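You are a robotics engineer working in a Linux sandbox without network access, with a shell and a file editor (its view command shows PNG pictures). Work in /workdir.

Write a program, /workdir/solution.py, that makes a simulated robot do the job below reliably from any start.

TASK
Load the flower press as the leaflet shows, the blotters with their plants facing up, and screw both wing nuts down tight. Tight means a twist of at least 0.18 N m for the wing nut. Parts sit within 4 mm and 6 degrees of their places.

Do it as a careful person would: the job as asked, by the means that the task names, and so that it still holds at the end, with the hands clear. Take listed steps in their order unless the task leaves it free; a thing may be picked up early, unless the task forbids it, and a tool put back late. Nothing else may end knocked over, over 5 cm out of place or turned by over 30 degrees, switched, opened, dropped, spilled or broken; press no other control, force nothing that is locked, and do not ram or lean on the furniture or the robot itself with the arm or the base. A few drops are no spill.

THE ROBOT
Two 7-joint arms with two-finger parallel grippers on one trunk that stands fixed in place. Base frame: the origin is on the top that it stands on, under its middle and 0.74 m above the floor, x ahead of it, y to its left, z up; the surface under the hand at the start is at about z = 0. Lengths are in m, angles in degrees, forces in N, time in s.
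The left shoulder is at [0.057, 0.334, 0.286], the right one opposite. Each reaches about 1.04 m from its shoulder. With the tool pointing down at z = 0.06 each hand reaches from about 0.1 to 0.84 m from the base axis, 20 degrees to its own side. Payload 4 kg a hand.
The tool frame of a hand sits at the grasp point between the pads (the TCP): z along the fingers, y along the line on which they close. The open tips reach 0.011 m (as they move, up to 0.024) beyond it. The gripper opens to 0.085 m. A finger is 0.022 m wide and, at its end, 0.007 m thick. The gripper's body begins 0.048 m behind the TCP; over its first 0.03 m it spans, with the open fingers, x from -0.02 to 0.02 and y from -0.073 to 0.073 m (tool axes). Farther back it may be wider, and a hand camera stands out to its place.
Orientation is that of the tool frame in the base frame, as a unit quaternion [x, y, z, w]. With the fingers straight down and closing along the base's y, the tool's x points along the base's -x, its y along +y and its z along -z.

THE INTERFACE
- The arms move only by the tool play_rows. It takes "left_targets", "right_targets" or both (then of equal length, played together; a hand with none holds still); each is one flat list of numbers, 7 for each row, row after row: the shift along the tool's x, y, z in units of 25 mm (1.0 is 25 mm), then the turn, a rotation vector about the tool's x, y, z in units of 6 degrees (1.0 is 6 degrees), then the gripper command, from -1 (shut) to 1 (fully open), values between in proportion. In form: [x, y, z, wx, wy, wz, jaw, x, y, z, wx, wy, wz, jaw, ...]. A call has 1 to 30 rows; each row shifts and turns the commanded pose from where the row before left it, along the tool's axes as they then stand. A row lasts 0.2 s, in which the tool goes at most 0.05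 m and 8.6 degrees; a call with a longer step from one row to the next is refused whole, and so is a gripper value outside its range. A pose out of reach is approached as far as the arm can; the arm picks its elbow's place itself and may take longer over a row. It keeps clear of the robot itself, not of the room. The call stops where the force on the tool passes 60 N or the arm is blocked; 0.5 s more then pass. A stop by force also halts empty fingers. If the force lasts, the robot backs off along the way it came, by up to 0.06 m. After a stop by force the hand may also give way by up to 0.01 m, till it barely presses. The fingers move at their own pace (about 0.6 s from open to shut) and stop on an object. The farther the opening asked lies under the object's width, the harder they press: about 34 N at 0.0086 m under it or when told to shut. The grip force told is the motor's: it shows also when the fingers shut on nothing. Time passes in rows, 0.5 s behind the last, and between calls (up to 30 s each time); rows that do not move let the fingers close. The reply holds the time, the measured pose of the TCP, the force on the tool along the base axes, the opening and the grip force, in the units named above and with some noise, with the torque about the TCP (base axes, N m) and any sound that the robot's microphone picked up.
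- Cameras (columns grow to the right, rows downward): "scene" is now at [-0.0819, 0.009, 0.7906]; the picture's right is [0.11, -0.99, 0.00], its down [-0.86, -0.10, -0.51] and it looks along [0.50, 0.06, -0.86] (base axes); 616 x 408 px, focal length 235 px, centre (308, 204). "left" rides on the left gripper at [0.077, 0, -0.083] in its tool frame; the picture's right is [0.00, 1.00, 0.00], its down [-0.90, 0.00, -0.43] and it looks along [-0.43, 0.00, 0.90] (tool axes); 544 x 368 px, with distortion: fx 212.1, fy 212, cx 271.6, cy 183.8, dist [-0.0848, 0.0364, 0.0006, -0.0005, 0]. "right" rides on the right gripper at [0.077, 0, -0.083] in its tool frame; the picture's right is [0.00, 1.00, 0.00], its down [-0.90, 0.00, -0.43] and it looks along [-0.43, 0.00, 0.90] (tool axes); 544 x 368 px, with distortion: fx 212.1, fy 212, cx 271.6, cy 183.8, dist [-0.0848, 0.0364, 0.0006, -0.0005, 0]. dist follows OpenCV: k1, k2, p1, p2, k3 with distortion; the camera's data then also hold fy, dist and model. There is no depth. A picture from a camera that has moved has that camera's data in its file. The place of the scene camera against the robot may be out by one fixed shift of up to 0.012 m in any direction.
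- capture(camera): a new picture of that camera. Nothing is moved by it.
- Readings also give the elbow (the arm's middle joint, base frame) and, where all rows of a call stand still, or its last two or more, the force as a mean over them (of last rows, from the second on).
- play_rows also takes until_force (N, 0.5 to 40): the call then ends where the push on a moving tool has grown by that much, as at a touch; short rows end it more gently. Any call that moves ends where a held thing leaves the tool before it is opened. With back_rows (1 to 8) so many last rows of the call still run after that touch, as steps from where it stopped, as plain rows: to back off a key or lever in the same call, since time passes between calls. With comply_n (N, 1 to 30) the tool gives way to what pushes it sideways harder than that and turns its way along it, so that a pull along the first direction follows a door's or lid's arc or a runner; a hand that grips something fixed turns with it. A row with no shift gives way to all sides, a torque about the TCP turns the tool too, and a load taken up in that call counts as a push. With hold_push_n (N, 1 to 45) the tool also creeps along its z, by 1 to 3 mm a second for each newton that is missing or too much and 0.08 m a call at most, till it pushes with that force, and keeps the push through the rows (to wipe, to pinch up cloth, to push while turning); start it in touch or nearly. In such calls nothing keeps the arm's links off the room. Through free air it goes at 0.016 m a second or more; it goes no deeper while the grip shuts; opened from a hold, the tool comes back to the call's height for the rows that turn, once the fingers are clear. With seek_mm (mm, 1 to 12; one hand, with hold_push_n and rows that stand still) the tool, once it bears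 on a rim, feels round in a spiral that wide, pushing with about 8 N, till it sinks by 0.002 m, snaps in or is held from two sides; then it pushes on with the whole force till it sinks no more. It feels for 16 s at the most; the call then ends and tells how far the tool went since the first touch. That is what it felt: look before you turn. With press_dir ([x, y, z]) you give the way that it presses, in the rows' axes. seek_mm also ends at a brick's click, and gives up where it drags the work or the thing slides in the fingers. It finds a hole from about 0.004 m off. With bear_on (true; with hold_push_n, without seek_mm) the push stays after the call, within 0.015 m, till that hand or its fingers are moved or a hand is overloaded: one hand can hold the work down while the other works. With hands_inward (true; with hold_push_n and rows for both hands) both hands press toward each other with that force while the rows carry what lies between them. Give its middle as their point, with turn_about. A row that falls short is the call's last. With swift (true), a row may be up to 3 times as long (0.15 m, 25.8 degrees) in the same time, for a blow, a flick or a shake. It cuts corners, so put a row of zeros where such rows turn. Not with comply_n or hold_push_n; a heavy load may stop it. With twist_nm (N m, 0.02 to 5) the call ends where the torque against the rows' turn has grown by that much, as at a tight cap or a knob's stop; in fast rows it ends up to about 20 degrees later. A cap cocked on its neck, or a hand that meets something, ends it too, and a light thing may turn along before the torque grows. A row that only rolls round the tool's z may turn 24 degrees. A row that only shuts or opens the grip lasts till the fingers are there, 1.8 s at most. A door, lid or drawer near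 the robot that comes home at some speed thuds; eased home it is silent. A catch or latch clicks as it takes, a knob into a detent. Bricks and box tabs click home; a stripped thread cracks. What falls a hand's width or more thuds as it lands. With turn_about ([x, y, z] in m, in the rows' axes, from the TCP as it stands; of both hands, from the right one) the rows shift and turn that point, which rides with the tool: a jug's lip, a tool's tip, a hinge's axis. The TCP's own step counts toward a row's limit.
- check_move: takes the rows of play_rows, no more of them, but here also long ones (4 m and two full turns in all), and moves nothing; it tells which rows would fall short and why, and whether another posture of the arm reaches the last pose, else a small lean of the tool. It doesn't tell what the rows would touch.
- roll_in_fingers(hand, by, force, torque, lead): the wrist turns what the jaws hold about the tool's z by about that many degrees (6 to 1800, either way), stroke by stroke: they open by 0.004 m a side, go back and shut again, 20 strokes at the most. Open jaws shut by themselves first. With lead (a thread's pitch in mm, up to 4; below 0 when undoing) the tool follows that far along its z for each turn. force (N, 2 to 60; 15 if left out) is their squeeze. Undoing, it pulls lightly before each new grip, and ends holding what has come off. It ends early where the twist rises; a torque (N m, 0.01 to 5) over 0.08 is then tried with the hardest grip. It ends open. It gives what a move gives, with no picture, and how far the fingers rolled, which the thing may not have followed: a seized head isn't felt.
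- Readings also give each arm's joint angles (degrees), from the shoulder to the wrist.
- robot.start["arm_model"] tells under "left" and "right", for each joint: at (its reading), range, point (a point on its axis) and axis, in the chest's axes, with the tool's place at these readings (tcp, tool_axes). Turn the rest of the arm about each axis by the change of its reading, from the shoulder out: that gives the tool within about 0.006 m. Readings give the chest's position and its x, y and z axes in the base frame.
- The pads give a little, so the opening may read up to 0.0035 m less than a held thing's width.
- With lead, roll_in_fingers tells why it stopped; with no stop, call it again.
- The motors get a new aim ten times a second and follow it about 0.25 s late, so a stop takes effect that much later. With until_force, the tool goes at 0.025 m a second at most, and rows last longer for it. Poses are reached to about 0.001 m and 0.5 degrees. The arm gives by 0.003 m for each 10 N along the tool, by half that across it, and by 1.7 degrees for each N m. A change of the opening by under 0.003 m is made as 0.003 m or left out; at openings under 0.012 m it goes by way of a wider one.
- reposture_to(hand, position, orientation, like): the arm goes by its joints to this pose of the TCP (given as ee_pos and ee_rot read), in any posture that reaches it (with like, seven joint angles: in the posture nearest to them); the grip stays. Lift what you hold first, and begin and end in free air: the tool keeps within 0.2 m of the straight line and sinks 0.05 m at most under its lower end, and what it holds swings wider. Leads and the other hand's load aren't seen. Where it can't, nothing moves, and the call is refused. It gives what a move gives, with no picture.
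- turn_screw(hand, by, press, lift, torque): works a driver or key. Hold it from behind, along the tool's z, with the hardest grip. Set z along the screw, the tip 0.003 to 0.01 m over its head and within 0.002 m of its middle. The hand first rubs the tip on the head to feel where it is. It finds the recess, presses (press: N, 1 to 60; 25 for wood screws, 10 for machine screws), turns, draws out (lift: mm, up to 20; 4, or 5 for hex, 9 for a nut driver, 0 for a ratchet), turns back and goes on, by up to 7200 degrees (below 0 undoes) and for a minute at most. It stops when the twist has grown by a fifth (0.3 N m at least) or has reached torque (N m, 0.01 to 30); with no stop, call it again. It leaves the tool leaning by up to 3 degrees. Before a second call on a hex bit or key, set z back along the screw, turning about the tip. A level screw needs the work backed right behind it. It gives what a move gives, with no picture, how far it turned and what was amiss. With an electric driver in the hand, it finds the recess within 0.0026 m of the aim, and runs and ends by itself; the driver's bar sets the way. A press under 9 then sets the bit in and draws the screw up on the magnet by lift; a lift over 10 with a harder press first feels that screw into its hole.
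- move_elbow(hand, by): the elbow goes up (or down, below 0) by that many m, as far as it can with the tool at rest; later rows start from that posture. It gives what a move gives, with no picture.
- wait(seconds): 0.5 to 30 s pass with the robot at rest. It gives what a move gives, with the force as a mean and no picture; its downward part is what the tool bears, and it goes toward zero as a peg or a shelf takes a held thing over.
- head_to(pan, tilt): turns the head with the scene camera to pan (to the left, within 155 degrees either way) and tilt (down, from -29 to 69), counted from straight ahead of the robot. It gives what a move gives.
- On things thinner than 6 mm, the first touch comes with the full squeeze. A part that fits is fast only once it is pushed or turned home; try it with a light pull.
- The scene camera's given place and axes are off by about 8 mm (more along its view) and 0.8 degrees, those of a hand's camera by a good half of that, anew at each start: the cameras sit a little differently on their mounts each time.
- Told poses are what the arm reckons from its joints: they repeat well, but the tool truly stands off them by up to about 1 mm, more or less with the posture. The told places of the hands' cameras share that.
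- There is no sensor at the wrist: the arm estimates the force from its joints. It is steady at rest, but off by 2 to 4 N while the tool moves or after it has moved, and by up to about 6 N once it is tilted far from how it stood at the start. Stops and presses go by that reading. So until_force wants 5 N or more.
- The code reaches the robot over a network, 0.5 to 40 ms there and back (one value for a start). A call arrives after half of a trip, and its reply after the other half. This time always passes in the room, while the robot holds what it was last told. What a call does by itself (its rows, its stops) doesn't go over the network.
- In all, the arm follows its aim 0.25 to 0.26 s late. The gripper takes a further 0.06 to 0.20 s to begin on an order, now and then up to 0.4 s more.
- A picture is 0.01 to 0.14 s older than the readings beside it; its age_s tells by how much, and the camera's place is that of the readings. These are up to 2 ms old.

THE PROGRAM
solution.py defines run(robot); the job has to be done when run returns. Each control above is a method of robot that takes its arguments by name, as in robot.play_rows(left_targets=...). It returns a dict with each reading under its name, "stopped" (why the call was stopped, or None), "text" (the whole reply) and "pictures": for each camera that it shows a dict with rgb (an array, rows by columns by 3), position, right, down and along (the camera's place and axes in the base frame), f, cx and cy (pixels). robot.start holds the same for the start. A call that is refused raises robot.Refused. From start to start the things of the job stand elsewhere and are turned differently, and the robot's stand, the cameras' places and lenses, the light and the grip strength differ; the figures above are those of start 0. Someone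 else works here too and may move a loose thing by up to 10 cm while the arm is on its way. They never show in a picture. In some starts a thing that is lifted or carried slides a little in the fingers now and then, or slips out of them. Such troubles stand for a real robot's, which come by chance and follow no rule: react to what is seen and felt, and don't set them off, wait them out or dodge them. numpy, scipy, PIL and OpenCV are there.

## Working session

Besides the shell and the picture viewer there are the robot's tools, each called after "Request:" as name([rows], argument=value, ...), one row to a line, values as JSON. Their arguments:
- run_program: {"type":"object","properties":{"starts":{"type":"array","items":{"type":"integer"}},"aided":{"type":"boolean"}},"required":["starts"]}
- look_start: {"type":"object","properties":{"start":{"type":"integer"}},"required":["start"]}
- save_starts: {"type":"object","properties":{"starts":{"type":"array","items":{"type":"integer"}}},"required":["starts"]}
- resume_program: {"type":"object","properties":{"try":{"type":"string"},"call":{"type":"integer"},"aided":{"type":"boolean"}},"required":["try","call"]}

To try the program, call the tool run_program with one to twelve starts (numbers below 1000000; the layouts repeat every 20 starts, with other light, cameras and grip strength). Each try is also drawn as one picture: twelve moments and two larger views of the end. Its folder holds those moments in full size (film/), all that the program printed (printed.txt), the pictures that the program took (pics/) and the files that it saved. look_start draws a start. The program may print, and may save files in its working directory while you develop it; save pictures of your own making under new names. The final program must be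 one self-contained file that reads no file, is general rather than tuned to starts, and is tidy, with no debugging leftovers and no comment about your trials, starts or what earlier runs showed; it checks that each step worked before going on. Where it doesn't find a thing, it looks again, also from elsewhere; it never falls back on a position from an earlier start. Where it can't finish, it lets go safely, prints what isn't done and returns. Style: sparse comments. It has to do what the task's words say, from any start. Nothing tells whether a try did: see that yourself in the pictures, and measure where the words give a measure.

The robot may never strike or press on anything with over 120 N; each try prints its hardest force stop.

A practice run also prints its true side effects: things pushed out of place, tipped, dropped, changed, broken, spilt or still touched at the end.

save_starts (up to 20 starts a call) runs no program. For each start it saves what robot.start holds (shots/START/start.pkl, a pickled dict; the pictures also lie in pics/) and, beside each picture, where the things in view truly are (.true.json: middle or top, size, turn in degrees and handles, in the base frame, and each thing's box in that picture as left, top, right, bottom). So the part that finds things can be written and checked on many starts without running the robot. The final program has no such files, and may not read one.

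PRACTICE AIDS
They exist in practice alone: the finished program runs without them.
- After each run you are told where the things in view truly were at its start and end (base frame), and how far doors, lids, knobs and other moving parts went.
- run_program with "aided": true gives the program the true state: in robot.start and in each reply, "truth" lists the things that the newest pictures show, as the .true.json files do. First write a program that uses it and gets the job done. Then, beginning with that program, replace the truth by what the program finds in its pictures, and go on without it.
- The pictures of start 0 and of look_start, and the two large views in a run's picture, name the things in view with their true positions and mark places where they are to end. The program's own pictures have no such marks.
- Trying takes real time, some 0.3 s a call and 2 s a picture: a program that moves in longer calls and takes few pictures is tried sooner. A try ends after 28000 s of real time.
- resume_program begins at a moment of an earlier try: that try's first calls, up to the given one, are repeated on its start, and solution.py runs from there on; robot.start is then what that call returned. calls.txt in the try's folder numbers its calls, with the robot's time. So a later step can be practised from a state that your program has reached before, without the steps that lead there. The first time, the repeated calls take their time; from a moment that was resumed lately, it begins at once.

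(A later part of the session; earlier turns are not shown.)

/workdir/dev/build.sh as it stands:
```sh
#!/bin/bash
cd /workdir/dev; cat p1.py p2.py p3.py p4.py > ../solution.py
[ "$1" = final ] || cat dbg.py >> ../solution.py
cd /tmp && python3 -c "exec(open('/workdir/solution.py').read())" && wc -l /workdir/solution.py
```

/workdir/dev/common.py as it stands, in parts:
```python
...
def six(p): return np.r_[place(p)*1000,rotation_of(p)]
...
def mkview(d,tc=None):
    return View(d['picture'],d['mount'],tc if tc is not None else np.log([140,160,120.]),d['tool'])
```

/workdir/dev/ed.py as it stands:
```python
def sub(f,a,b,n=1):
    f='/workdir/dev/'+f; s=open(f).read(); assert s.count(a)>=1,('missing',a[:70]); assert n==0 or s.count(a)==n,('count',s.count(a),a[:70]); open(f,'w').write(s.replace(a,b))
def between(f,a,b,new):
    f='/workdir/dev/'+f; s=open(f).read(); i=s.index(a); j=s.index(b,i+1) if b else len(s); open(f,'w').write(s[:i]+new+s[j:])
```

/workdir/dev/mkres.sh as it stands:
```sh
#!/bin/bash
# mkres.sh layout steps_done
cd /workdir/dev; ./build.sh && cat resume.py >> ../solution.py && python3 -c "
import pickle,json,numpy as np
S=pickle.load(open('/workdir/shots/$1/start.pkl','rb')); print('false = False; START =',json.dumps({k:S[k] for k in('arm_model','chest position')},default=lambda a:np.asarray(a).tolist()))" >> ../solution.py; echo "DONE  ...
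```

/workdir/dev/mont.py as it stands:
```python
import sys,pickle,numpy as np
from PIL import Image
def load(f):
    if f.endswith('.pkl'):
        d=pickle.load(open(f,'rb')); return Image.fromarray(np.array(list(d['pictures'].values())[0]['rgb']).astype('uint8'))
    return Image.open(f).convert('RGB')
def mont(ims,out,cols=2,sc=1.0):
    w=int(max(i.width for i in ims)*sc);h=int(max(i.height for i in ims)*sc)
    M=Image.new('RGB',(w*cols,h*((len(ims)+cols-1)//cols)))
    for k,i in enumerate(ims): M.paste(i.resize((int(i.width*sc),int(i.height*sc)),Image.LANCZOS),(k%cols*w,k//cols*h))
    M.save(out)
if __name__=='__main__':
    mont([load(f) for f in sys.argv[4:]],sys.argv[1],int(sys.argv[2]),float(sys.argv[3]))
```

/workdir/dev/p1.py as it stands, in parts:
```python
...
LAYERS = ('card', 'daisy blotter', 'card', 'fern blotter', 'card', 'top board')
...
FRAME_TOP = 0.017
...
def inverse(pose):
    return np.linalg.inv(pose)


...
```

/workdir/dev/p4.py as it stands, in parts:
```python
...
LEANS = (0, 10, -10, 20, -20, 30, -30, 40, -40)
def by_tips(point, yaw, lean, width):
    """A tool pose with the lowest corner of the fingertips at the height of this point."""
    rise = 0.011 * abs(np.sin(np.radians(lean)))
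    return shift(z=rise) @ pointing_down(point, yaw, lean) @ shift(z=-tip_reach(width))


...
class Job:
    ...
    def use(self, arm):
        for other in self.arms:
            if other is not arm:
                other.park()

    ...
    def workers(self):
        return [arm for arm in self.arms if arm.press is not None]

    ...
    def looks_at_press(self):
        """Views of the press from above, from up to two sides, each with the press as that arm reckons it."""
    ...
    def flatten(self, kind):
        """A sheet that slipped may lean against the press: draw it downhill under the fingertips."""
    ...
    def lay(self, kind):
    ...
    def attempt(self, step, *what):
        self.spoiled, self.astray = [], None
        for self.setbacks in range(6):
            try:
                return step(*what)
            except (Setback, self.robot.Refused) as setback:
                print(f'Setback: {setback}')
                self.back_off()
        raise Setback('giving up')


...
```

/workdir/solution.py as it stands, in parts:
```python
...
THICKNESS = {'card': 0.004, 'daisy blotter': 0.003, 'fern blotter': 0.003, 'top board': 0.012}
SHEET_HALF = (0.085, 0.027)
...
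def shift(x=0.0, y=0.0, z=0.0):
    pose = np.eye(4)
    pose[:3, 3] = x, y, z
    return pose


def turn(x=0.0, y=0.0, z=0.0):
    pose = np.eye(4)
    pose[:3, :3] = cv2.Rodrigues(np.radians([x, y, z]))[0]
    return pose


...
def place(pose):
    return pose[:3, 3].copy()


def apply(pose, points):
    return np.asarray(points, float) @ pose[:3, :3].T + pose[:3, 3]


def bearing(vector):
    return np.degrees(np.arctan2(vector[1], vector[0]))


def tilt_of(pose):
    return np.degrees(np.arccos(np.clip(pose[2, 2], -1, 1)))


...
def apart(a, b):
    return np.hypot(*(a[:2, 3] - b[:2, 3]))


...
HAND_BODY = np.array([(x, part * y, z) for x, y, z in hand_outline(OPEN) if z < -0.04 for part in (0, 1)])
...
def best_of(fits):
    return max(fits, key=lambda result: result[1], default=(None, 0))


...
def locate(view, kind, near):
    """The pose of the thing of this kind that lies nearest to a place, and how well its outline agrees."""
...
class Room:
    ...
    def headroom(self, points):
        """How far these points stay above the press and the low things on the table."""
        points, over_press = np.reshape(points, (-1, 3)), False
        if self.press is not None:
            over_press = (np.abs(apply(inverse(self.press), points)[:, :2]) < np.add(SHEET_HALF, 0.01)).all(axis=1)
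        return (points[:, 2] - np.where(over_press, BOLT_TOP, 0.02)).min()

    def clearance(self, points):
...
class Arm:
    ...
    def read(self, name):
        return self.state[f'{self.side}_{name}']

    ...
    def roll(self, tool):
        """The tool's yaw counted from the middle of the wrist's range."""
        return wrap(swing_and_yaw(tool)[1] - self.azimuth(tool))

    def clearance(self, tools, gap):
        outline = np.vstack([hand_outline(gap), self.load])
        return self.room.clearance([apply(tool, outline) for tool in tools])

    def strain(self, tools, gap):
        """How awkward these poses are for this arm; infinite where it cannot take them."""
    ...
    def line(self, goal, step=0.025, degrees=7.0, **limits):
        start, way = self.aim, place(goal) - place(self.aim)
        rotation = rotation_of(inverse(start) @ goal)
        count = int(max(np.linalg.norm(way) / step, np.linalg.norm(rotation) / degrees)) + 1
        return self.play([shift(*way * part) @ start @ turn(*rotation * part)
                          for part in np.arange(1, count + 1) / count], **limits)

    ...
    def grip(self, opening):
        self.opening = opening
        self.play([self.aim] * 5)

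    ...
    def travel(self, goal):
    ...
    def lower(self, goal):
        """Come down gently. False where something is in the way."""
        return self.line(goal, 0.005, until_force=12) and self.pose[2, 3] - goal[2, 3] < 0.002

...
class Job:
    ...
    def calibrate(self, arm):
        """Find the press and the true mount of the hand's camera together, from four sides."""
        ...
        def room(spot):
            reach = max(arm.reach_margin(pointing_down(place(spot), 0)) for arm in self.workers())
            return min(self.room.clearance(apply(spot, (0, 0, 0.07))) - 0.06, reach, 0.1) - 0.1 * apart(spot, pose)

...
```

```bash
cd /workdir/dev && cat ed.py && cp p4.py p4_flatten.py && cat dbg.py | head -120
```

```text
def sub(f,a,b,n=1):
    f='/workdir/dev/'+f; s=open(f).read(); assert s.count(a)>=1,('missing',a[:70]); assert n==0 or s.count(a)==n,('count',s.count(a),a[:70]); open(f,'w').write(s.replace(a,b))
def between(f,a,b,new):
    f='/workdir/dev/'+f; s=open(f).read(); i=s.index(a); j=s.index(b,i+1) if b else len(s); open(f,'w').write(s[:i]+new+s[j:])


# ================= development logging (not part of the final program)
import pickle as _pk, time as _time, traceback as _tb
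np.set_printoptions(precision=2, suppress=True, linewidth=200)
_log = open('log.txt', 'w'); _S = dict(fit=((None, 0),), n=0, t=0, truth=[], pics=[])
def _six(p): return np.r_[place(p) * 1000, rotation_of(p)]
def _L(*a): print('%6.1f' % _S['t'], *a, file=_log, flush=True)
def _pp(p): return None if p is None else '(%.1f %.1f %.1f yaw %.1f tilt %.1f)' % (*place(p) * 1000, bearing(p[:, 0]), tilt_of(p))
def _tp(p): return '(%.1f %.1f %.1f yaw %.1f lean %.1f)' % (*place(p) * 1000, swing_and_yaw(p)[1], 180 - tilt_of(p))
def _wrap(owner, name, before=None, after=None):
    g = owner is None; f = globals()[name] if g else getattr(owner, name)
    def w(*a, **k):
        if before: before(*a, **k)
        try: r = f(*a, **k)
        except Setback as e: _L('  SETBACK in', name, e); raise
        if after: after(r, *a, **k)
        return r
    globals().__setitem__(name, w) if g else setattr(owner, name, w)
class _Robot:
    def __init__(s, r): s.r = r; s.start = r.start; s.Refused = r.Refused
    def __getattr__(s, n):
        def f(**k):
            r = getattr(s.r, n)(**k); _S['n'] += 1; _S['t'] = r.get('t', _S['t'])
            if r.get('truth'): _S['truth'] = r['truth']
            if r.get('stopped') or (n != 'move_elbow' and 'out of reach' in r.get('text', '')) or 'fall short' in r.get('text', '') or any(w in r.get('text', '') for w in ('sound', 'thud', 'crack', 'hear')) or n == 'reposture_to':
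                _L('   call', _S['n'], n, r.get('stopped'), '|', ' '.join(l for l in r['text'].split('\n') if not l.startswith(('left_', 'right_', 'chest', 'head', 't:')))[:330])
            if n == 'capture': _S['last'] = r['pictures'][k['camera']]
            return r
        return f
def _saw(r, v, picture, mount=np.eye(4), table_colour=None, tool=None):
    v.number = len(_S['pics']); _S['pics'].append(dict(picture=picture, mount=mount, tool=tool, truth=_S['truth'], call=_S['n']))
def _near(p):
    T = [t for t in _S['truth'] if 'rest' not in t['name'] and 'bottom' not in t['name']]
    if p is None or not T: return ''
    t = min(T, key=lambda t: np.linalg.norm(t['centre'] - place(p))); return 'TRUE %s %s yaw %s tilt %s z %s' % (t['name'], t['centre'] , t['yaw'], t['tilt'], t['foot_top_z'])
_wrap(View, '__init__', after=_saw)
_wrap(Arm, 'look', after=lambda v, a: _L('  look', v.number, a.side, _tp(a.pose), 'gap', a.gap, 'j', a.read('joint angles'), 'call', _S['n'], _near(a.pose @ shift(z=0.018)) if a.opening == 0 and a.press is not None else ''))
_wrap(Arm, 'lower', after=lambda r, a, g, *k: _L('  lower', r, _tp(a.pose), 'miss', _six(inverse(g) @ a.pose), 'F', a.read('wrist_force')))
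_wrap(Arm, 'grip', after=lambda r, a, o: _S.get('quiet') or _L('  grip %.4f' % o, a.gap, a.read('gripper_force')))
_wrap(Arm, 'play', after=lambda r, a, p, **k: 'twist_nm' in k and _L('  stroke', r, 'roll %.0f z %.1f' % (a.roll(a.pose), a.pose[2, 3] * 1000), 'gap', a.gap, 'grip', a.read('gripper_force'), 'M', a.read('moment'), 'F', a.read('wrist_force'), 'j', a.read('joint angles')))
_wrap(None, 'locate', after=lambda r, v, k, *a: _L('  locate', k, _pp(r[0]), 'q %.2f' % r[1], _near(r[0])))
_wrap(None, 'fit', after=lambda r, v, s, p, *a, **k: (_S.__setitem__('fit', (r, v, s, p)), s is SHAPES['press'] and _S.__setitem__('pq', round(r[1], 2))))
_wrap(Job, 'calibrate', after=lambda r, j, a: _L('calibrated', a.side, _S.get('pq'), _pp(a.press), _six(a.mount), 'leaflet', _pp(j.room.leaflet)))
_wrap(Job, 'choose', after=lambda c, j, k, p, *a: _L('  choose', c.arm.side, 'for', _pp(p), 'grasp', _tp(c.source), 'roll %.0f' % c.arm.roll(c.source), 'give roll %.0f' % c.arm.roll(c.target @ c.hold.tool), 'cost %.1f' % c.hold.cost, type(c.hold).__name__))
_wrap(Job, 'reseat', before=lambda j: _S.__setitem__('seat', j.carry.seat), after=lambda r, j: _L('  reseat', _six(inverse(_S['seat']) @ j.carry.seat), _near(j.carry.arm.pose @ j.carry.seat)))
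_wrap(None, 'shows', after=lambda r, v, k, d, *a: _L('  shows', r, 'q %.2f' % _S['fit'][0][1], _six(inverse(d) @ _S['fit'][0][0])))
_wrap(Job, 'grasp', after=lambda r, j, c, p: _L('  grasp', c.kind, r, 'q %.2f' % _S['fit'][0][1], _six(inverse(p) @ _S['fit'][0][0])))
_wrap(View, 'share', after=lambda r, *a: _S.__setitem__('share', r))
_wrap(Job, 'nut_height', after=lambda r, *a: _L('  nut_height %.1f q %.2f' % (r * 1000, _S['fit'][0][1])))
_wrap(View, 'finger_middle', after=lambda r, v: _L('  middle %.2f' % (r * 1000)))
_wrap(Job, 'on_top', after=lambda r, j, k: _L('  on_top', k, r, 'q %.2f' % _S['fit'][0][1]))
_wrap(Job, 'attempt', before=lambda j, s, *w: _L('STEP', *w, 'call', _S['n']))
_wrap(Job, 'spot_nut_on_press', after=lambda r, j: _L('  spot_nuts', j.wings, _pp(j.astray), [(t['centre'], t['yaw'], t['tilt']) for t in _S['truth'] if t['name'] == 'wing nut']))
_wrap(Job, 'set_down', before=lambda j: _L('  set_down', _pp(j.carry.target)))
_wrap(Arm, 'draw_out', after=lambda r, a: r[:3, 3].any() and _L('  draw_out', _six(r), a.read('wrist_force')))
_wrap(Job, 'let_go', before=lambda j: j.carry.kind == 'wing nut' and _L('  nut_release', _pp(j.carry.arm.pose @ j.carry.seat), 'due', _pp(j.carry.target), j.carry.arm.read('wrist_force')))
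_wrap(Job, 'has_caught', after=lambda r, j: _L('  has_caught', r, [(t['centre'], t['tilt']) for t in _S['truth'] if t['name'] == 'press top board']))
_wrap(Job, 'back_off', before=lambda j: _L('BACK OFF'))
for _n in ('lay', 'screw', 'take'): _wrap(Job, _n)
_run = run
def run(robot):
    try: _run(_Robot(robot))
    except Exception: _L(_tb.format_exc()); print(_tb.format_exc()[-900:])
    _pk.dump(_S['pics'], open('views.pkl', 'wb')); print('t', _S['t'], 'calls', _S['n'], 'pics', len(_S['pics']))
_wrap(Arm, 'play', after=lambda r, a, p, **k: 'hold_push_n' in k and _L('  push', r, _tp(a.pose), a.read('wrist_force'), a.state['text'][:200].replace('\n', ' ')))
```

```bash
cd /workdir/dev && python3 - <<'E'
from ed import *
between('p4.py','    def flatten(self, kind):','    def lay(self, kind):','''    def flatten(self, kind):
        """A sheet that slipped may lean steeply against the stack: draw it away by its raised edge."""
        view, press = next(self.looks_at_press())
        pose, agreement = best_of(locate(view, kind, press @ shift(x, side * 0.035, 0.03) @ turn(x=-side * 50))
                                  for x, side in product((-0.05, 0, 0.05), (-1, 1)))
        if agreement < 0.8 or tilt_of(pose) < 35:
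            return
        up, thick = np.sign(pose[2, 1]), THICKNESS[kind]
        edge = pose @ shift(0, up * (SHEET_HALF[1] - 0.007), -thick / 2) @ turn(x=-90 * up)
        away, options = shift(*apply(turn(z=bearing(pose[:, 2])), (0.06, 0, 0.002))), []
        for arm, yaw, lean in product(self.workers(), (0, 180), LEANS):
            tool = edge @ by_tips((0, 0, 0), yaw, lean, thick)
            options.append((arm.strain([tool @ shift(z=-0.025), away @ tool], thick) + abs(lean) / 10, arm, tool))
        cost, arm, tool = min(options, key=lambda option: option[0])
        if cost < np.inf:
            self.use(arm)
            arm.opening = thick + 0.008
            arm.travel(tool @ shift(z=-0.025))
            arm.lower(tool)
            arm.grip(0)
            arm.line(away @ arm.aim, 0.005, until_force=15)
            arm.grip(thick + 0.02)
            arm.line(arm.aim @ shift(z=-0.04), 0.004)
            self.astray = away @ shift(*place(pose)) @ turn(z=bearing(pose[:, 0]))

''')
E
./mkres.sh 10 5; cat cal3010.py >> ../solution.py; sed -i 's/for self.setbacks in range(6)/for self.setbacks in range(1)/' ../solution.py
```

```text
1465 /workdir/solution.py
```

Request:
resume_program(try="053_start3010", call=329, aided=true)

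```text
start 3010: the program ran to its end; ended at 559 s after 98 calls; force stops 0; side effects: none; picture: runs/058_start3010/film.png
truly, at the start (base frame, m): corrugated card middle [0.189, 0.721, 0.016], turned -97.0 degrees; daisy blotter middle [0.24, 0.199, 0.016], turned -83.0 degrees; corrugated card middle [0.329, 0.21, 0.016], turned -83.0 degrees; fern blotter middle [0.278, 0.71, 0.016], turned -97.0 degrees; corrugated card middle [0.15, 0.187, 0.016], turned -83.0 degrees; press top board middle [0.446, 0.727, 0.016], turned 166.0 degrees; wing nut middle [0.224, 0.33, 0.009], turned 17.0 degrees; wing nut middle [0.125, 0.563, 0.009], turned 165.0 degrees; round mold tube middle [0.35, -0.02, 0.038], turned -90.0 degrees; six-sided mold tube middle [0.245, 0.02, 0.038], turned -98.0 degrees; sheet rest middle [0.278, 0.71, 0.007], turned -97.0 degrees; square mold tube middle [0.255, -0.065, 0.038], turned -78.0 degrees; sheet rest middle [0.24, 0.199, 0.007], turned -83.0 degrees; ark mast middle [0.05, 1.075, 0.068], turned -90.0 degrees; candle mold leaflet middle [0.544, -0.255, 0.133], turned -90.0 degrees; press bottom board middle [0.28, 0.46, 0.032], turned -90.0 degrees
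truly, at the end (base frame, m): corrugated card middle [0.282, 0.46, 0.033], turned -90.0 degrees; daisy blotter middle [0.28, 0.46, 0.022], turned 90.0 degrees; corrugated card middle [0.28, 0.46, 0.019], turned 90.0 degrees; fern blotter middle [0.28, 0.459, 0.029], turned -90.0 degrees; press top board middle [0.243, 0.482, 0.03], turned -90.0 degrees; wing nut middle [0.224, 0.33, 0.009], turned 17.0 degrees; wing nut middle [0.125, 0.563, 0.009], turned 165.0 degrees; sheet rest middle [0.278, 0.709, 0.007], turned -97.0 degrees; press bottom board middle [0.28, 0.46, 0.032], turned -90.0 degrees
Setback: no top board is to be seen within reach
Not done: lay the top board (layer 6); screw down the first wing nut; screw down the second wing nut
t 559.0 calls 95 pics 19
```

```bash
cd /workdir/dev && ./L 058_start3010 '.' 230 | head -30
```

```text
 0.0 STEP call 0
 0.0 STEP card call 0
 0.0 STEP daisy blotter call 0
 0.0 STEP card call 0
 0.0 STEP fern blotter call 0
 0.0 STEP card call 0
 0.0 STEP top board call 0
 385.9 look 0 left (278.0 460.7 129.8 yaw -89.8 lean 0.1) gap 0.085 call 8 
 393.6 look 1 left (278.4 461.0 130.6 yaw 90.2 lean 0.3) gap 0.085 call 12 
 393.6 on_top top board False q 0.00
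 396.3 look 2 left (278.4 461.0 130.5 yaw 90.2 lean 0.3) gap 0.085 call 16 
 396.3 locate top board (239.2 481.3 33.4 yaw -89.9 tilt 49.5) q 0.99 TRUE board [0.243, 0.482, 0.03] yaw -90.0 tilt 50 z [0.005, 0.054]
 396.3 locate top board None q 0.00 
 396.3 locate top board (239.2 481.2 33.4 yaw -89.9 tilt 49.6) q 0.99 TRUE board [0.243, 0.482, 0.03] yaw -90.0 tilt 50 z [0.005, 0.054]
 396.3 locate top board None q 0.00 
 396.3 locate top board None q 0.00 
 396.3 locate top board None q 0.00 
 428.2 choose left for (263.5 485.6 26.0 yaw 84.0 tilt 0.0) grasp (263.5 485.6 35.3 yaw 84.0 lean 0.0) roll 47 give roll 59 cost 0.0 Hold
 436.2 look 4 left (262.9 485.5 126.1 yaw 84.0 lean 0.2) gap 0.085 call 29 
 436.2 locate top board None q 0.00 
 444.3 look 5 left (262.4 485.5 330.4 yaw 84.0 lean 0.0) gap 0.085 call 33 
 444.3 locate top board (239.1 482.1 32.9 yaw 90.3 tilt 48.5) q 0.96 TRUE board [0.243, 0.482, 0.03] yaw -90.0 tilt 50 z [0.005, 0.054]
 444.3 SETBACK in choose the top board is out of reach
 444.3 SETBACK in take the top board is out of reach
 444.3 BACK OFF
 449.6 choose left for (263.5 495.6 26.0 yaw 90.0 tilt 0.0) grasp (263.5 495.6 35.3 yaw 90.0 lean 0.0) roll 51 give roll 59 cost 0.0 Hold
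 455.5 look 7 left (262.8 495.9 126.4 yaw 89.8 lean 0.3) gap 0.085 call 41 
 455.5 locate top board None q 0.00 
 463.4 look 8 left (262.7 494.6 330.0 yaw 89.9 lean 0.2) gap 0.085 call 45 
 463.4 locate top board (239.2 481.4 32.4 yaw 90.1 tilt 48.0) q 1.00 TRUE board [0.243, 0.482, 0.03] yaw -90.0 tilt 50 z [0.005, 0.054]
```

```bash
cd /workdir/dev && grep -n "STAND" p2.py; cat common.py | head -30; cat > t_edge.py <<'E'
import pickle
src=open('/workdir/solution.py').read().split('# ================= development')[0]
exec(src)
S=pickle.load(open('/workdir/shots/10/start.pkl','rb'))
class R: start=S
j=Job(R); arm=j.arms[0]
j.room.press=shift(.2784,.4608)@turn(z=-90); j.room.leaflet=shift(.532,.408)@turn(z=-92)
pose=shift(.2392,.4813,.0334)@turn(z=-90)@turn(x=49.5)
print(pose.round(2))
up, thick = np.sign(pose[2, 1]), .012
edge = pose @ shift(0, up * (SHEET_HALF[1] - 0.007), -thick / 2) @ turn(x=-90 * up)
away=shift(-.06)
for yaw,lean in product((0,180),LEANS):
    tool = edge @ by_tips((0, 0, 0), yaw, lean, thick)
    T=[tool @ shift(z=-0.025), away @ tool]
    print(yaw,lean,place(tool).round(3),tool[:3,2].round(2),[round(arm.roll(t)) for t in T],round(arm.clearance(T,thick),3),round(j.room.headroom([apply(t,HAND_BODY) for t in T]),3),arm.strain(T,thick))
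E
python3 t_edge.py
```

```text
74:STAND = np.vstack([box(*LEAFLET[:2], 0, 0), box(LEAFLET[0], 0, 0, LEAFLET[2]) + (0, 0.055, 0)])
import sys,pickle,json,glob,numpy as np,cv2
sys.path.insert(0,'/workdir/dev')
from mont import mont
from PIL import Image, ImageDraw
def proj(p,pts):
    R=np.array([p['right'],p['down'],p['along']]); c=(np.array(pts,float).reshape(-1,3)-p['position'])@R.T
    K=np.array([[p['f'],0,p['cx']],[0,p.get('fy',p['f']),p['cy']],[0,0,1]])
    return cv2.projectPoints(c,np.zeros(3),np.zeros(3),K,np.array(p.get('dist',[0]*5),float))[0].reshape(-1,2),c[:,2]
def data(s): return pickle.load(open(f'/workdir/runs/011_start{s}/data.pkl','rb'))
STARTS=(0,2,9,10,13,18)
exec(open('/workdir/dev/p1.py').read()+'\n'+open('/workdir/dev/p2.py').read())
np.set_printoptions(precision=2,suppress=True,linewidth=170)
KIND={'corrugated card':'card','daisy blotter':'daisy blotter','fern blotter':'fern blotter','press top board':'top board','wing nut':'wing nut','press bottom board':'press','flower press leaflet':'leaflet'}
def tpose(t):
    k=KIND[t['name']]; z=t['centre'][2]+THICKNESS[k]/2 if k in THICKNESS else 0
    if k in THICKNESS and t['tilt']==0: z=t['foot_top_z'][1]
    return shift(*t['centre'][:2],z)@turn(z=t['yaw'])
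def six(p): return np.r_[place(p)*1000,rotation_of(p)]
def draw(view,items,sc=3,crop=None,label=''):
    im=cv2.resize(view.rgb.clip(0,255).astype('uint8'),None,fx=sc,fy=sc,interpolation=cv2.INTER_CUBIC); allp=[]
    for pose,parts in items:
        if not len(parts): continue
        pts,n=view.outline(pose,parts); px=(view.project(apply(pose,pts))+.5)*sc-.5; allp+=list(px)
        for p in px: cv2.circle(im,(int(round(p[0])),int(round(p[1]))),1,(0,0,255),-1)
    im=Image.fromarray(im)
    if crop and allp:
        c=(np.min(allp,0)+np.max(allp,0))/2; im=im.crop((c[0]-crop[0]/2,c[1]-crop[1]/2,c[0]+crop[0]/2,c[1]+crop[1]/2))
    ImageDraw.Draw(im).text((5,5),label,fill=(255,0,0))
    return im
def views(run):
[[ 0.    0.65 -0.76  0.24]
 [-1.    0.   -0.    0.48]
 [ 0.    0.76  0.65  0.03]
 [ 0.    0.    0.    1.  ]]
0 0 [0.273 0.481 0.063] [-0.65 -0.   -0.76] [-109, -113] 0.068 -0.007 inf
0 10 [0.274 0.486 0.064] [-0.64 -0.17 -0.75] [-113, -117] 0.07 -0.009 inf
0 -10 [0.274 0.477 0.064] [-0.64  0.17 -0.75] [-105, -109] 0.067 -0.009 inf
0 20 [0.274 0.49  0.065] [-0.61 -0.34 -0.71] [-116, -120] 0.074 -0.012 inf
0 -20 [0.274 0.473 0.065] [-0.61  0.34 -0.71] [-101, -104] 0.067 -0.012 inf
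0 30 [0.274 0.493 0.065] [-0.56 -0.5  -0.66] [-118, -123] 0.08 -0.018 inf
0 -30 [0.274 0.469 0.065] [-0.56  0.5  -0.66] [-97, -99] 0.07 -0.018 inf
0 40 [0.273 0.497 0.064] [-0.5  -0.64 -0.58] [-120, -125] 0.087 -0.024 inf
0 -40 [0.273 0.466 0.064] [-0.5   0.64 -0.58] [-93, -94] 0.074 -0.024 inf
180 0 [0.273 0.481 0.063] [-0.65 -0.   -0.76] [71, 67] 0.068 -0.007 inf
180 10 [0.274 0.477 0.064] [-0.64  0.17 -0.75] [75, 71] 0.067 -0.009 inf
180 -10 [0.274 0.486 0.064] [-0.64 -0.17 -0.75] [67, 63] 0.07 -0.009 inf
180 20 [0.274 0.473 0.065] [-0.61  0.34 -0.71] [79, 76] 0.067 -0.012 inf
180 -20 [0.274 0.49  0.065] [-0.61 -0.34 -0.71] [64, 60] 0.074 -0.012 inf
180 30 [0.274 0.469 0.065] [-0.56  0.5  -0.66] [83, 81] 0.07 -0.018 inf
180 -30 [0.274 0.493 0.065] [-0.56 -0.5  -0.66] [62, 57] 0.08 -0.018 inf
180 40 [0.273 0.466 0.064] [-0.5   0.64 -0.58] [87, 86] 0.074 -0.024 inf
180 -40 [0.273 0.497 0.064] [-0.5  -0.64 -0.58] [60, 55] 0.087 -0.024 inf
```

```bash
cd /workdir/dev && python3 - <<'E'
from ed import *
sub('p4.py','(0.06, 0, 0.002))), []','(0.06, 0, 0.014))), []')
E
./mkres.sh 10 5; cat cal3010.py >> ../solution.py; sed -i 's/for self.setbacks in range(6)/for self.setbacks in range(1)/' ../solution.py
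```

```text
1465 /workdir/solution.py
```

Request:
resume_program(try="053_start3010", call=329, aided=true)

```text
start 3010: the program ran to its end; ended at 585 s after 166 calls; force stops 0; side effects: none; picture: runs/059_start3010/film.png
truly, at the start (base frame, m): corrugated card middle [0.189, 0.721, 0.016], turned -97.0 degrees; daisy blotter middle [0.24, 0.199, 0.016], turned -83.0 degrees; corrugated card middle [0.329, 0.21, 0.016], turned -83.0 degrees; fern blotter middle [0.278, 0.71, 0.016], turned -97.0 degrees; corrugated card middle [0.15, 0.187, 0.016], turned -83.0 degrees; press top board middle [0.446, 0.727, 0.016], turned 166.0 degrees; wing nut middle [0.224, 0.33, 0.009], turned 17.0 degrees; wing nut middle [0.125, 0.563, 0.009], turned 165.0 degrees; round mold tube middle [0.35, -0.02, 0.038], turned -90.0 degrees; six-sided mold tube middle [0.245, 0.02, 0.038], turned -98.0 degrees; sheet rest middle [0.278, 0.71, 0.007], turned -97.0 degrees; square mold tube middle [0.255, -0.065, 0.038], turned -78.0 degrees; sheet rest middle [0.24, 0.199, 0.007], turned -83.0 degrees; ark mast middle [0.05, 1.075, 0.068], turned -90.0 degrees; candle mold leaflet middle [0.544, -0.255, 0.133], turned -90.0 degrees; press bottom board middle [0.28, 0.46, 0.032], turned -90.0 degrees
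truly, at the end (base frame, m): corrugated card middle [0.28, 0.46, 0.033], turned -90.0 degrees; daisy blotter middle [0.28, 0.46, 0.022], turned 90.0 degrees; corrugated card middle [0.28, 0.46, 0.019], turned 90.0 degrees; fern blotter middle [0.28, 0.459, 0.029], turned -91.0 degrees; corrugated card middle [0.28, 0.459, 0.026], turned 90.0 degrees; press top board middle [0.197, 0.483, 0.006], turned -87.0 degrees; wing nut middle [0.224, 0.33, 0.009], turned 17.0 degrees; wing nut middle [0.125, 0.563, 0.009], turned 165.0 degrees; sheet rest middle [0.278, 0.709, 0.007], turned -97.0 degrees; press bottom board middle [0.28, 0.46, 0.032], turned -90.0 degrees
Setback: the top board does not go onto the bolts
Not done: lay the top board (layer 6); screw down the first wing nut; screw down the second wing nut
t 584.5 calls 163 pics 14
```

```bash
cd /workdir/dev && ./L 059_start3010 '.' 200 | sed -n '18,80p'
```

```text
 428.8 lower True (272.4 481.3 63.4 yaw 90.3 lean 40.4) miss [-0.06 -0.5 -0.31 -0.11 0.08 -0.33] F [-1.6, -1.6, -0.1]
 430.5 grip 0.0000 0.0121 35.3
 435.4 grip 0.0320 0.032 0.0
 438.1 choose left for (179.3 481.3 47.0 yaw -89.9 tilt 0.0) grasp (179.2 496.8 57.9 yaw 90.1 lean 10.0) roll 29 give roll 48 cost 0.8 Hold
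 442.1 look 3 left (178.6 496.4 147.2 yaw 90.2 lean 9.7) gap 0.085 call 29 
 442.1 locate top board (196.2 480.9 13.4 yaw 91.4 tilt 1.3) q 0.79 TRUE board [0.195, 0.483, 0.006] yaw -89.0 tilt 0 z [0.0, 0.012]
 442.1 choose left for (196.2 480.9 13.4 yaw 91.4 tilt 1.3) grasp (195.4 508.2 24.7 yaw 91.3 lean 9.0) roll 31 give roll 46 cost 1.3 Hold
 455.7 look 4 left (195.2 508.1 49.8 yaw 91.5 lean 9.2) gap 0.0605 call 39 
 457.6 lower True (194.4 507.2 25.0 yaw 91.5 lean 9.2) miss [-0.97 -0.98 -0.13 -0.17 -0.23 -0.21] F [-2.0, -1.7, -1.0]
 459.3 grip 0.0495 0.0538 15.1
 461.0 grasp top board True q 0.55 [-1.89 -0.28 0. -0. 0. 0.02]
 463.6 look 5 left (194.4 507.5 122.3 yaw 91.5 lean 9.2) gap 0.0538 call 45 
 463.6 reseat [ 0.83 -1.03 -0.98 0.36 1.23 -0.05] TRUE board [0.195, 0.483, 0.103] yaw -89.0 tilt 0 z [0.097, 0.109]
 467.0 look 6 left (276.3 486.1 99.4 yaw 90.8 lean 9.1) gap 0.0538 call 49 
 467.0 shows True q 0.93 [-0.04 -0.03 -0.02 0.18 0.12 0.07]
 476.5 call 59 play_rows stopped in row 3 (left hand): the force on the tool changed by as much as was asked; the commanded pose now lies on the row's line, as far along as the tool got | left joints 
 476.5 lower False (277.0 486.4 80.8 yaw 90.0 lean 8.9) miss [-0.96 -0.04 -5.94 0.4 0.08 0.38] F [0.2, 0.3, -3.4]
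 479.9 look 7 left (276.4 486.8 123.9 yaw 90.7 lean 8.8) gap 0.0538 call 63 
 479.9 reseat [-0.28 -0.11 5.16 -0.35 0.3 0.47] TRUE board [0.277, 0.462, 0.11] yaw -89.0 tilt 1 z [0.103, 0.117]
 488.4 call 72 play_rows stopped in row 3 (left hand): the force on the tool changed by as much as was asked; the commanded pose now lies on the row's line, as far along as the tool got | left joints 
 488.4 lower False (277.4 486.5 77.7 yaw 90.2 lean 8.8) miss [-1.37 0.17 -7.82 -0.04 -0.05 -0.2 ] F [0.6, -2.0, -2.1]
 491.9 look 8 left (276.8 486.0 118.5 yaw 90.0 lean 8.8) gap 0.0538 call 76 
 491.9 reseat [-0.3 -0.02 2.7 -0.27 -0.01 0.1 ] TRUE board [0.277, 0.461, 0.107] yaw -90.0 tilt 1 z [0.101, 0.114]
 502.8 lower False (277.6 488.8 70.4 yaw 90.0 lean 8.6) miss [-0.18 0.3 -3.35 -0.31 0.12 -0.1 ] F [-1.8, -1.3, 8.0]
 506.3 look 9 left (277.1 488.5 114.8 yaw 90.0 lean 8.4) gap 0.0538 call 92 
 506.3 reseat [-0.21 -0.02 5.93 -0.02 0.48 -0.04] TRUE board [0.277, 0.463, 0.109] yaw -90.0 tilt 1 z [0.103, 0.116]
 513.7 call 98 play_rows stopped in row 3 (left hand): the force on the tool changed by as much as was asked; the commanded pose now lies on the row's line, as far along as the tool got | left joints 
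 513.7 lower False (277.4 486.6 67.9 yaw 90.1 lean 7.8) miss [-0.04 0.12 -6.6 -0.33 0.45 -0.13] F [-1.0, -0.4, -3.0]
 517.1 look 10 left (276.8 486.0 110.6 yaw 90.1 lean 7.8) gap 0.0534 call 102 
 517.1 reseat [-0.07 0.04 4.62 -0.15 0.8 -0.03] TRUE board [0.277, 0.461, 0.109] yaw -90.0 tilt 1 z [0.103, 0.116]
 526.1 call 111 play_rows stopped in row 3 (left hand): the force on the tool changed by as much as was asked; the commanded pose now lies on the row's line, as far along as the tool got | left joints
 526.1 lower False (275.9 488.2 62.8 yaw 90.1 lean 7.7) miss [-0.62 -0.09 -5.66 0.33 -0.18 -0.13] F [-1.5, -0.6, -0.6]
 529.7 look 11 left (275.6 487.9 105.4 yaw 89.6 lean 7.6) gap 0.0534 call 115 
 529.7 reseat [-0.34 -0.13 5.44 0.02 0.12 0.17] TRUE board [0.276, 0.462, 0.109] yaw -90.0 tilt 0 z [0.103, 0.116]
 544.7 lower False (278.9 487.1 55.3 yaw 89.8 lean 7.2) miss [-0.32 0.36 -3.57 -0.38 0.1 0.07] F [0.4, -0.2, 8.0]
 548.2 look 12 left (278.3 486.8 99.4 yaw 89.7 lean 7.3) gap 0.0534 call 134 
 548.2 reseat [ 0.11 0.02 0.19 -0.13 0.41 0.04] TRUE board [0.278, 0.461, 0.104] yaw -90.0 tilt 0 z [0.097, 0.11]
 554.5 call 140 play_rows stopped in row 3 (left hand): the force on the tool changed by as much as was asked; the commanded pose now lies on the row's line, as far along as the tool got | left joints
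 554.5 lower False (276.3 487.2 56.4 yaw 89.8 lean 6.8) miss [-0.28 0.33 -4.68 -0.27 0.1 0.03] F [-1.0, -1.7, -0.7]
 557.9 look 13 left (275.1 487.1 99.8 yaw 89.8 lean 7.0) gap 0.0534 call 144 
 557.9 reseat [-0.13 -0.09 4.83 0.09 0.42 -0.03] TRUE board [0.275, 0.461, 0.109] yaw -90.0 tilt 0 z [0.102, 0.115]
 564.0 call 150 play_rows stopped in row 3 (left hand): the force on the tool changed by as much as was asked; the commanded pose now lies on the row's line, as far along as the tool got | left joints
 564.0 lower False (277.7 488.1 56.0 yaw 89.8 lean 6.5) miss [-1.56 -0.8 -8.78 0.14 0. -0.05] F [-2.0, -1.4, -0.6]
 565.4 SETBACK in lay the top board does not go onto the bolts
 565.4 BACK OFF
 571.9 lower True (195.7 508.6 26.1 yaw 91.3 lean 8.7) miss [ 0.37 0.36 -0.43 0.17 0.26 0.01] F [-1.0, -0.8, -1.0]
 573.6 grip 0.0650 0.0655 0.1
 577.2 grip 0.0735 0.0737 0.1
 578.5 SETBACK in attempt giving up
```

View /workdir/runs/059_start3010/film.png

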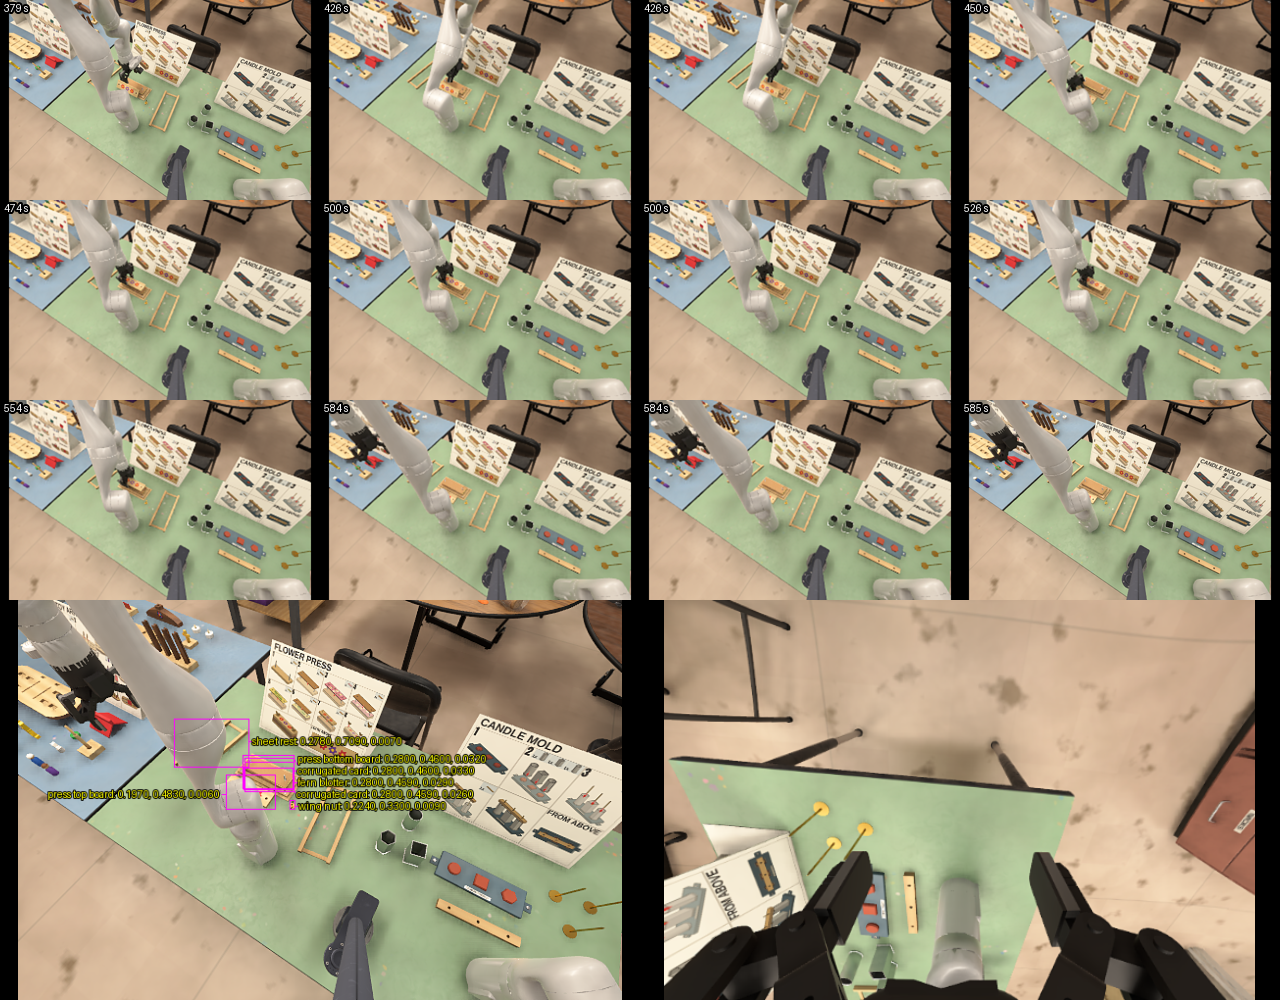

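```bash
cd /workdir/dev && ./build.sh final && awk 'length>120' ../solution.py
```

```text
1399 /workdir/solution.py
```

Request:
run_program(starts=[3010])

```text
start 3010: the program ran to its end; ended at 968 s after 616 calls; force stops 0; side effects: none; picture: runs/060_start3010/film.png
truly, at the start (base frame, m): corrugated card middle [0.189, 0.721, 0.016], turned -97.0 degrees; daisy blotter middle [0.24, 0.199, 0.016], turned -83.0 degrees; corrugated card middle [0.329, 0.21, 0.016], turned -83.0 degrees; fern blotter middle [0.278, 0.71, 0.016], turned -97.0 degrees; corrugated card middle [0.15, 0.187, 0.016], turned -83.0 degrees; press top board middle [0.446, 0.727, 0.016], turned 166.0 degrees; wing nut middle [0.224, 0.33, 0.009], turned 17.0 degrees; wing nut middle [0.125, 0.563, 0.009], turned 165.0 degrees; round mold tube middle [0.35, -0.02, 0.038], turned -90.0 degrees; six-sided mold tube middle [0.245, 0.02, 0.038], turned -98.0 degrees; sheet rest middle [0.278, 0.71, 0.007], turned -97.0 degrees; square mold tube middle [0.255, -0.065, 0.038], turned -78.0 degrees; sheet rest middle [0.24, 0.199, 0.007], turned -83.0 degrees; ark mast middle [0.05, 1.075, 0.068], turned -90.0 degrees; candle mold leaflet middle [0.544, -0.255, 0.133], turned -90.0 degrees; press bottom board middle [0.28, 0.46, 0.032], turned -90.0 degrees
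truly, at the end (base frame, m): corrugated card middle [0.28, 0.459, 0.033], turned -90.0 degrees; daisy blotter middle [0.28, 0.459, 0.022], turned 90.0 degrees; corrugated card middle [0.279, 0.458, 0.019], turned 90.0 degrees; fern blotter middle [0.279, 0.459, 0.029], turned -90.0 degrees; corrugated card middle [0.281, 0.459, 0.026], turned 90.0 degrees; press top board middle [0.28, 0.459, 0.041], turned -90.0 degrees; wing nut middle [0.281, 0.53, 0.056], turned -53.0 degrees; wing nut middle [0.28, 0.39, 0.056], turned 106.0 degrees; sheet rest middle [0.278, 0.71, 0.007], turned -97.0 degrees; press bottom board middle [0.28, 0.46, 0.032], turned -90.0 degrees
A wing nut is down, with a twist of about 0.50 N m.
A wing nut is down, with a twist of about 0.59 N m.
The press is loaded and both wing nuts are tight.
```

```bash
cd /workdir/dev && cp ../solution.py final_v4.py && cat resume.py && ./mkres.sh 10 5; cat cal3010.py >> ../solution.py; cat >> ../solution.py <<'E'
_f1 = Job.flatten
def _f2(j, k):
    _f1(j, k)
    if j.astray is not None and not _S.get('recal'):
        _S['recal'] = 1
        a = j.arms[0]; a.mount = np.eye(4); j.calibrate(a)
Job.flatten = _f2
E
sed -i 's/for self.setbacks in range(6)/for self.setbacks in range(2)/' ../solution.py
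```

```text
_lay0, _screw0 = Job.lay, Job.screw
_R = dict(n=0)
def _lay(j, k):
    if j.level < FRAME_TOP + sum(THICKNESS[x] for x in LAYERS[:DONE]) - 1e-6: j.level += THICKNESS[k]
    else: _lay0(j, k)
def _screw(j, s):
    if DONE > 6 and s < 0: j.wings[s] = 0
    else: _screw0(j, s)
Job.lay, Job.screw = _lay, _screw
Job.tighten = lambda j, s: None
_run2 = run
def run(robot):
    class R:
        Refused = robot.Refused
        start = {**START, **{k: v for k, v in robot.wait(seconds=0.5).items() if k != 'pictures'}}
        start['pictures'] = {c: robot.capture(camera=c)['pictures'][c] for c in ('left', 'right')}
        def __getattr__(s, n): return getattr(robot, n)
    SHAPES['press'].pattern[0].colours += ' red violet yellow'; SHAPES['press'].pattern[2].colours = 'table'
    _run2(R())
1465 /workdir/solution.py
```

Request:
resume_program(try="053_start3010", call=329, aided=true)

```text
start 3010: the program ran to its end; ended at 546 s after 126 calls; force stops 0; side effects: none; picture: runs/061_start3010/film.png
truly, at the start (base frame, m): corrugated card middle [0.189, 0.721, 0.016], turned -97.0 degrees; daisy blotter middle [0.24, 0.199, 0.016], turned -83.0 degrees; corrugated card middle [0.329, 0.21, 0.016], turned -83.0 degrees; fern blotter middle [0.278, 0.71, 0.016], turned -97.0 degrees; corrugated card middle [0.15, 0.187, 0.016], turned -83.0 degrees; press top board middle [0.446, 0.727, 0.016], turned 166.0 degrees; wing nut middle [0.224, 0.33, 0.009], turned 17.0 degrees; wing nut middle [0.125, 0.563, 0.009], turned 165.0 degrees; round mold tube middle [0.35, -0.02, 0.038], turned -90.0 degrees; six-sided mold tube middle [0.245, 0.02, 0.038], turned -98.0 degrees; sheet rest middle [0.278, 0.71, 0.007], turned -97.0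 degrees; square mold tube middle [0.255, -0.065, 0.038], turned -78.0 degrees; sheet rest middle [0.24, 0.199, 0.007], turned -83.0 degrees; ark mast middle [0.05, 1.075, 0.068], turned -90.0 degrees; candle mold leaflet middle [0.544, -0.255, 0.133], turned -90.0 degrees; press bottom board middle [0.28, 0.46, 0.032], turned -90.0 degrees
truly, at the end (base frame, m): corrugated card middle [0.282, 0.46, 0.033], turned -90.0 degrees; fern blotter middle [0.281, 0.459, 0.029], turned -90.0 degrees; corrugated card middle [0.28, 0.459, 0.026], turned 90.0 degrees; press top board middle [0.279, 0.461, 0.041], turned -90.0 degrees; wing nut middle [0.224, 0.33, 0.009], turned 17.0 degrees; wing nut middle [0.125, 0.563, 0.009], turned 165.0 degrees; sheet rest middle [0.278, 0.709, 0.007], turned -97.0 degrees; press bottom board middle [0.281, 0.46, 0.032], turned -90.0 degrees
The press is loaded and both wing nuts are tight.
t 545.9 calls 123 pics 17
```

```bash
cd /workdir/dev && cp final_v4.py ../solution.py && cat t_top_collect.py | head -30; sed -n 30,50p common.py; nproc
```

```text
from common import *
import re,os
out=[]
for run in sorted(os.listdir('/workdir/runs')):
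    if run<'017' or not os.path.exists(f'/workdir/runs/{run}/views.pkl'): continue
    V=views(run); press={}; looks=[]; step=-1; level=FRAME_TOP; kind=None
    for l in open(f'/workdir/runs/{run}/log.txt'):
        w=l.split()
        if len(w)<3: continue
        if w[1]=='calibrated' and '(' in l and w[4]!='None':
            m=re.search(r'\((\S+) (\S+) (\S+) yaw (\S+)',l); press[w[2]]=shift(*[float(m[i])/1000 for i in (1,2,3)])@turn(z=float(m[4]))
        if w[1]=='STEP' and w[2]!='call' and w[2] not in('-1','1'):
            if kind: level+=THICKNESS[kind]
            kind=' '.join(w[2:-2])
        if w[1]=='look': looks.append((int(w[2]),w[3]))
        if w[1]=='on_top':
            for n,side in looks[-2:]:
                d=V[n]
                if side in press and kind and apart(d["tool"],press[side])<.006 and abs(d['tool'][2,3]-.13)<.003 and not any(o['run']==run and o['n']==n for o in out):
                    due=press[side]@shift(z=level+THICKNESS[kind])
                    ok=any(KIND.get(t['name'])==kind and apart(tpose(t),due)<.005 and t['tilt']<3 and abs(tpose(t)[2,3]-due[2,3])<.002 for t in d['truth'])
                    out.append(dict(run=run,n=n,d=d,due=due,kind=kind,ok=ok,level=level,press=press[side]))
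            looks=[]
pickle.dump(out,open('/tmp/top.pkl','wb')); print(len(out),sum(o['ok'] for o in out))
def views(run):
    return pickle.load(open(glob.glob(f'/workdir/runs/{run}/views.pkl')[0],'rb'))
def mkview(d,tc=None):
    return View(d['picture'],d['mount'],tc if tc is not None else np.log([140,160,120.]),d['tool'])
2
```

```bash
cd /workdir/dev && ls -la /tmp/top.pkl; [ -f /tmp/top.pkl ] || python3 t_top_collect.py; cat > t_flat.py <<'E'
from common import *
import time
D=pickle.load(open('/tmp/top.pkl','rb')); part=int(sys.argv[1]); rng=np.random.default_rng(1)
idx=[i for i,o in enumerate(D) if not o['ok']][:8]+list(rng.permutation(len(D)))
t0=time.time(); n=0
for i in idx[part::2]:
    o=D[i]; v=mkview(o['d'])
    nxt=o['kind'] if not o['ok'] or o['kind']=='top board' else LAYERS[[round(FRAME_TOP+sum(THICKNESS[k] for k in LAYERS[:j]),4) for j in range(6)].index(round(o['level'],4))+1]
    pose,q=best_of(locate(v,nxt,o['press']@shift(x,s*.035,.03)@turn(x=-s*50)) for x,s in product((-.05,0,.05),(-1,1))); n+=1
    if pose is not None and tilt_of(pose)>15: print(o['run'],o['n'],o['ok'],nxt,round(q,2),round(tilt_of(pose)),six(inverse(o['press'])@pose),flush=True)
    if time.time()-t0>480: break
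print('tested',n)
E
export OMP_NUM_THREADS=1 OPENBLAS_NUM_THREADS=1; python3 t_flat.py 0 & python3 t_flat.py 1; wait
```

```text
-rw-r--r-- 1 agent agent 102016873 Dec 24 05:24 /tmp/top.pkl
021_start15 67 False card 0.72 21 [-200.33   32.07    9.     16.11  -16.95  -91.03]
021_start14 148 False daisy blotter 0.78 83 [ 56.42 -18.44  64.8   83.15   6.23  -6.92]
021_start15 54 False card 0.74 78 [ 19.38  24.96  72.22 -74.9  -26.29 -26.87]
tested 19
tested 19
```

```bash
cd /workdir/dev && python3 - <<'E'
from ed import *
sub('p4.py','if agreement < 0.8 or tilt_of(pose) < 35:','if agreement < 0.85 or not 35 < tilt_of(pose) < 68 or apart(pose, press) > 0.1:')
E
./build.sh final && awk 'length>120' ../solution.py; cp ../solution.py final_v4.py; grep -nE "truth|open\(|pickle|dbg|_L\(" ../solution.py; python3 -m pyflakes ../solution.py 2>&1 | head
```

```text
1399 /workdir/solution.py
python3.13: No module named pyflakes
```

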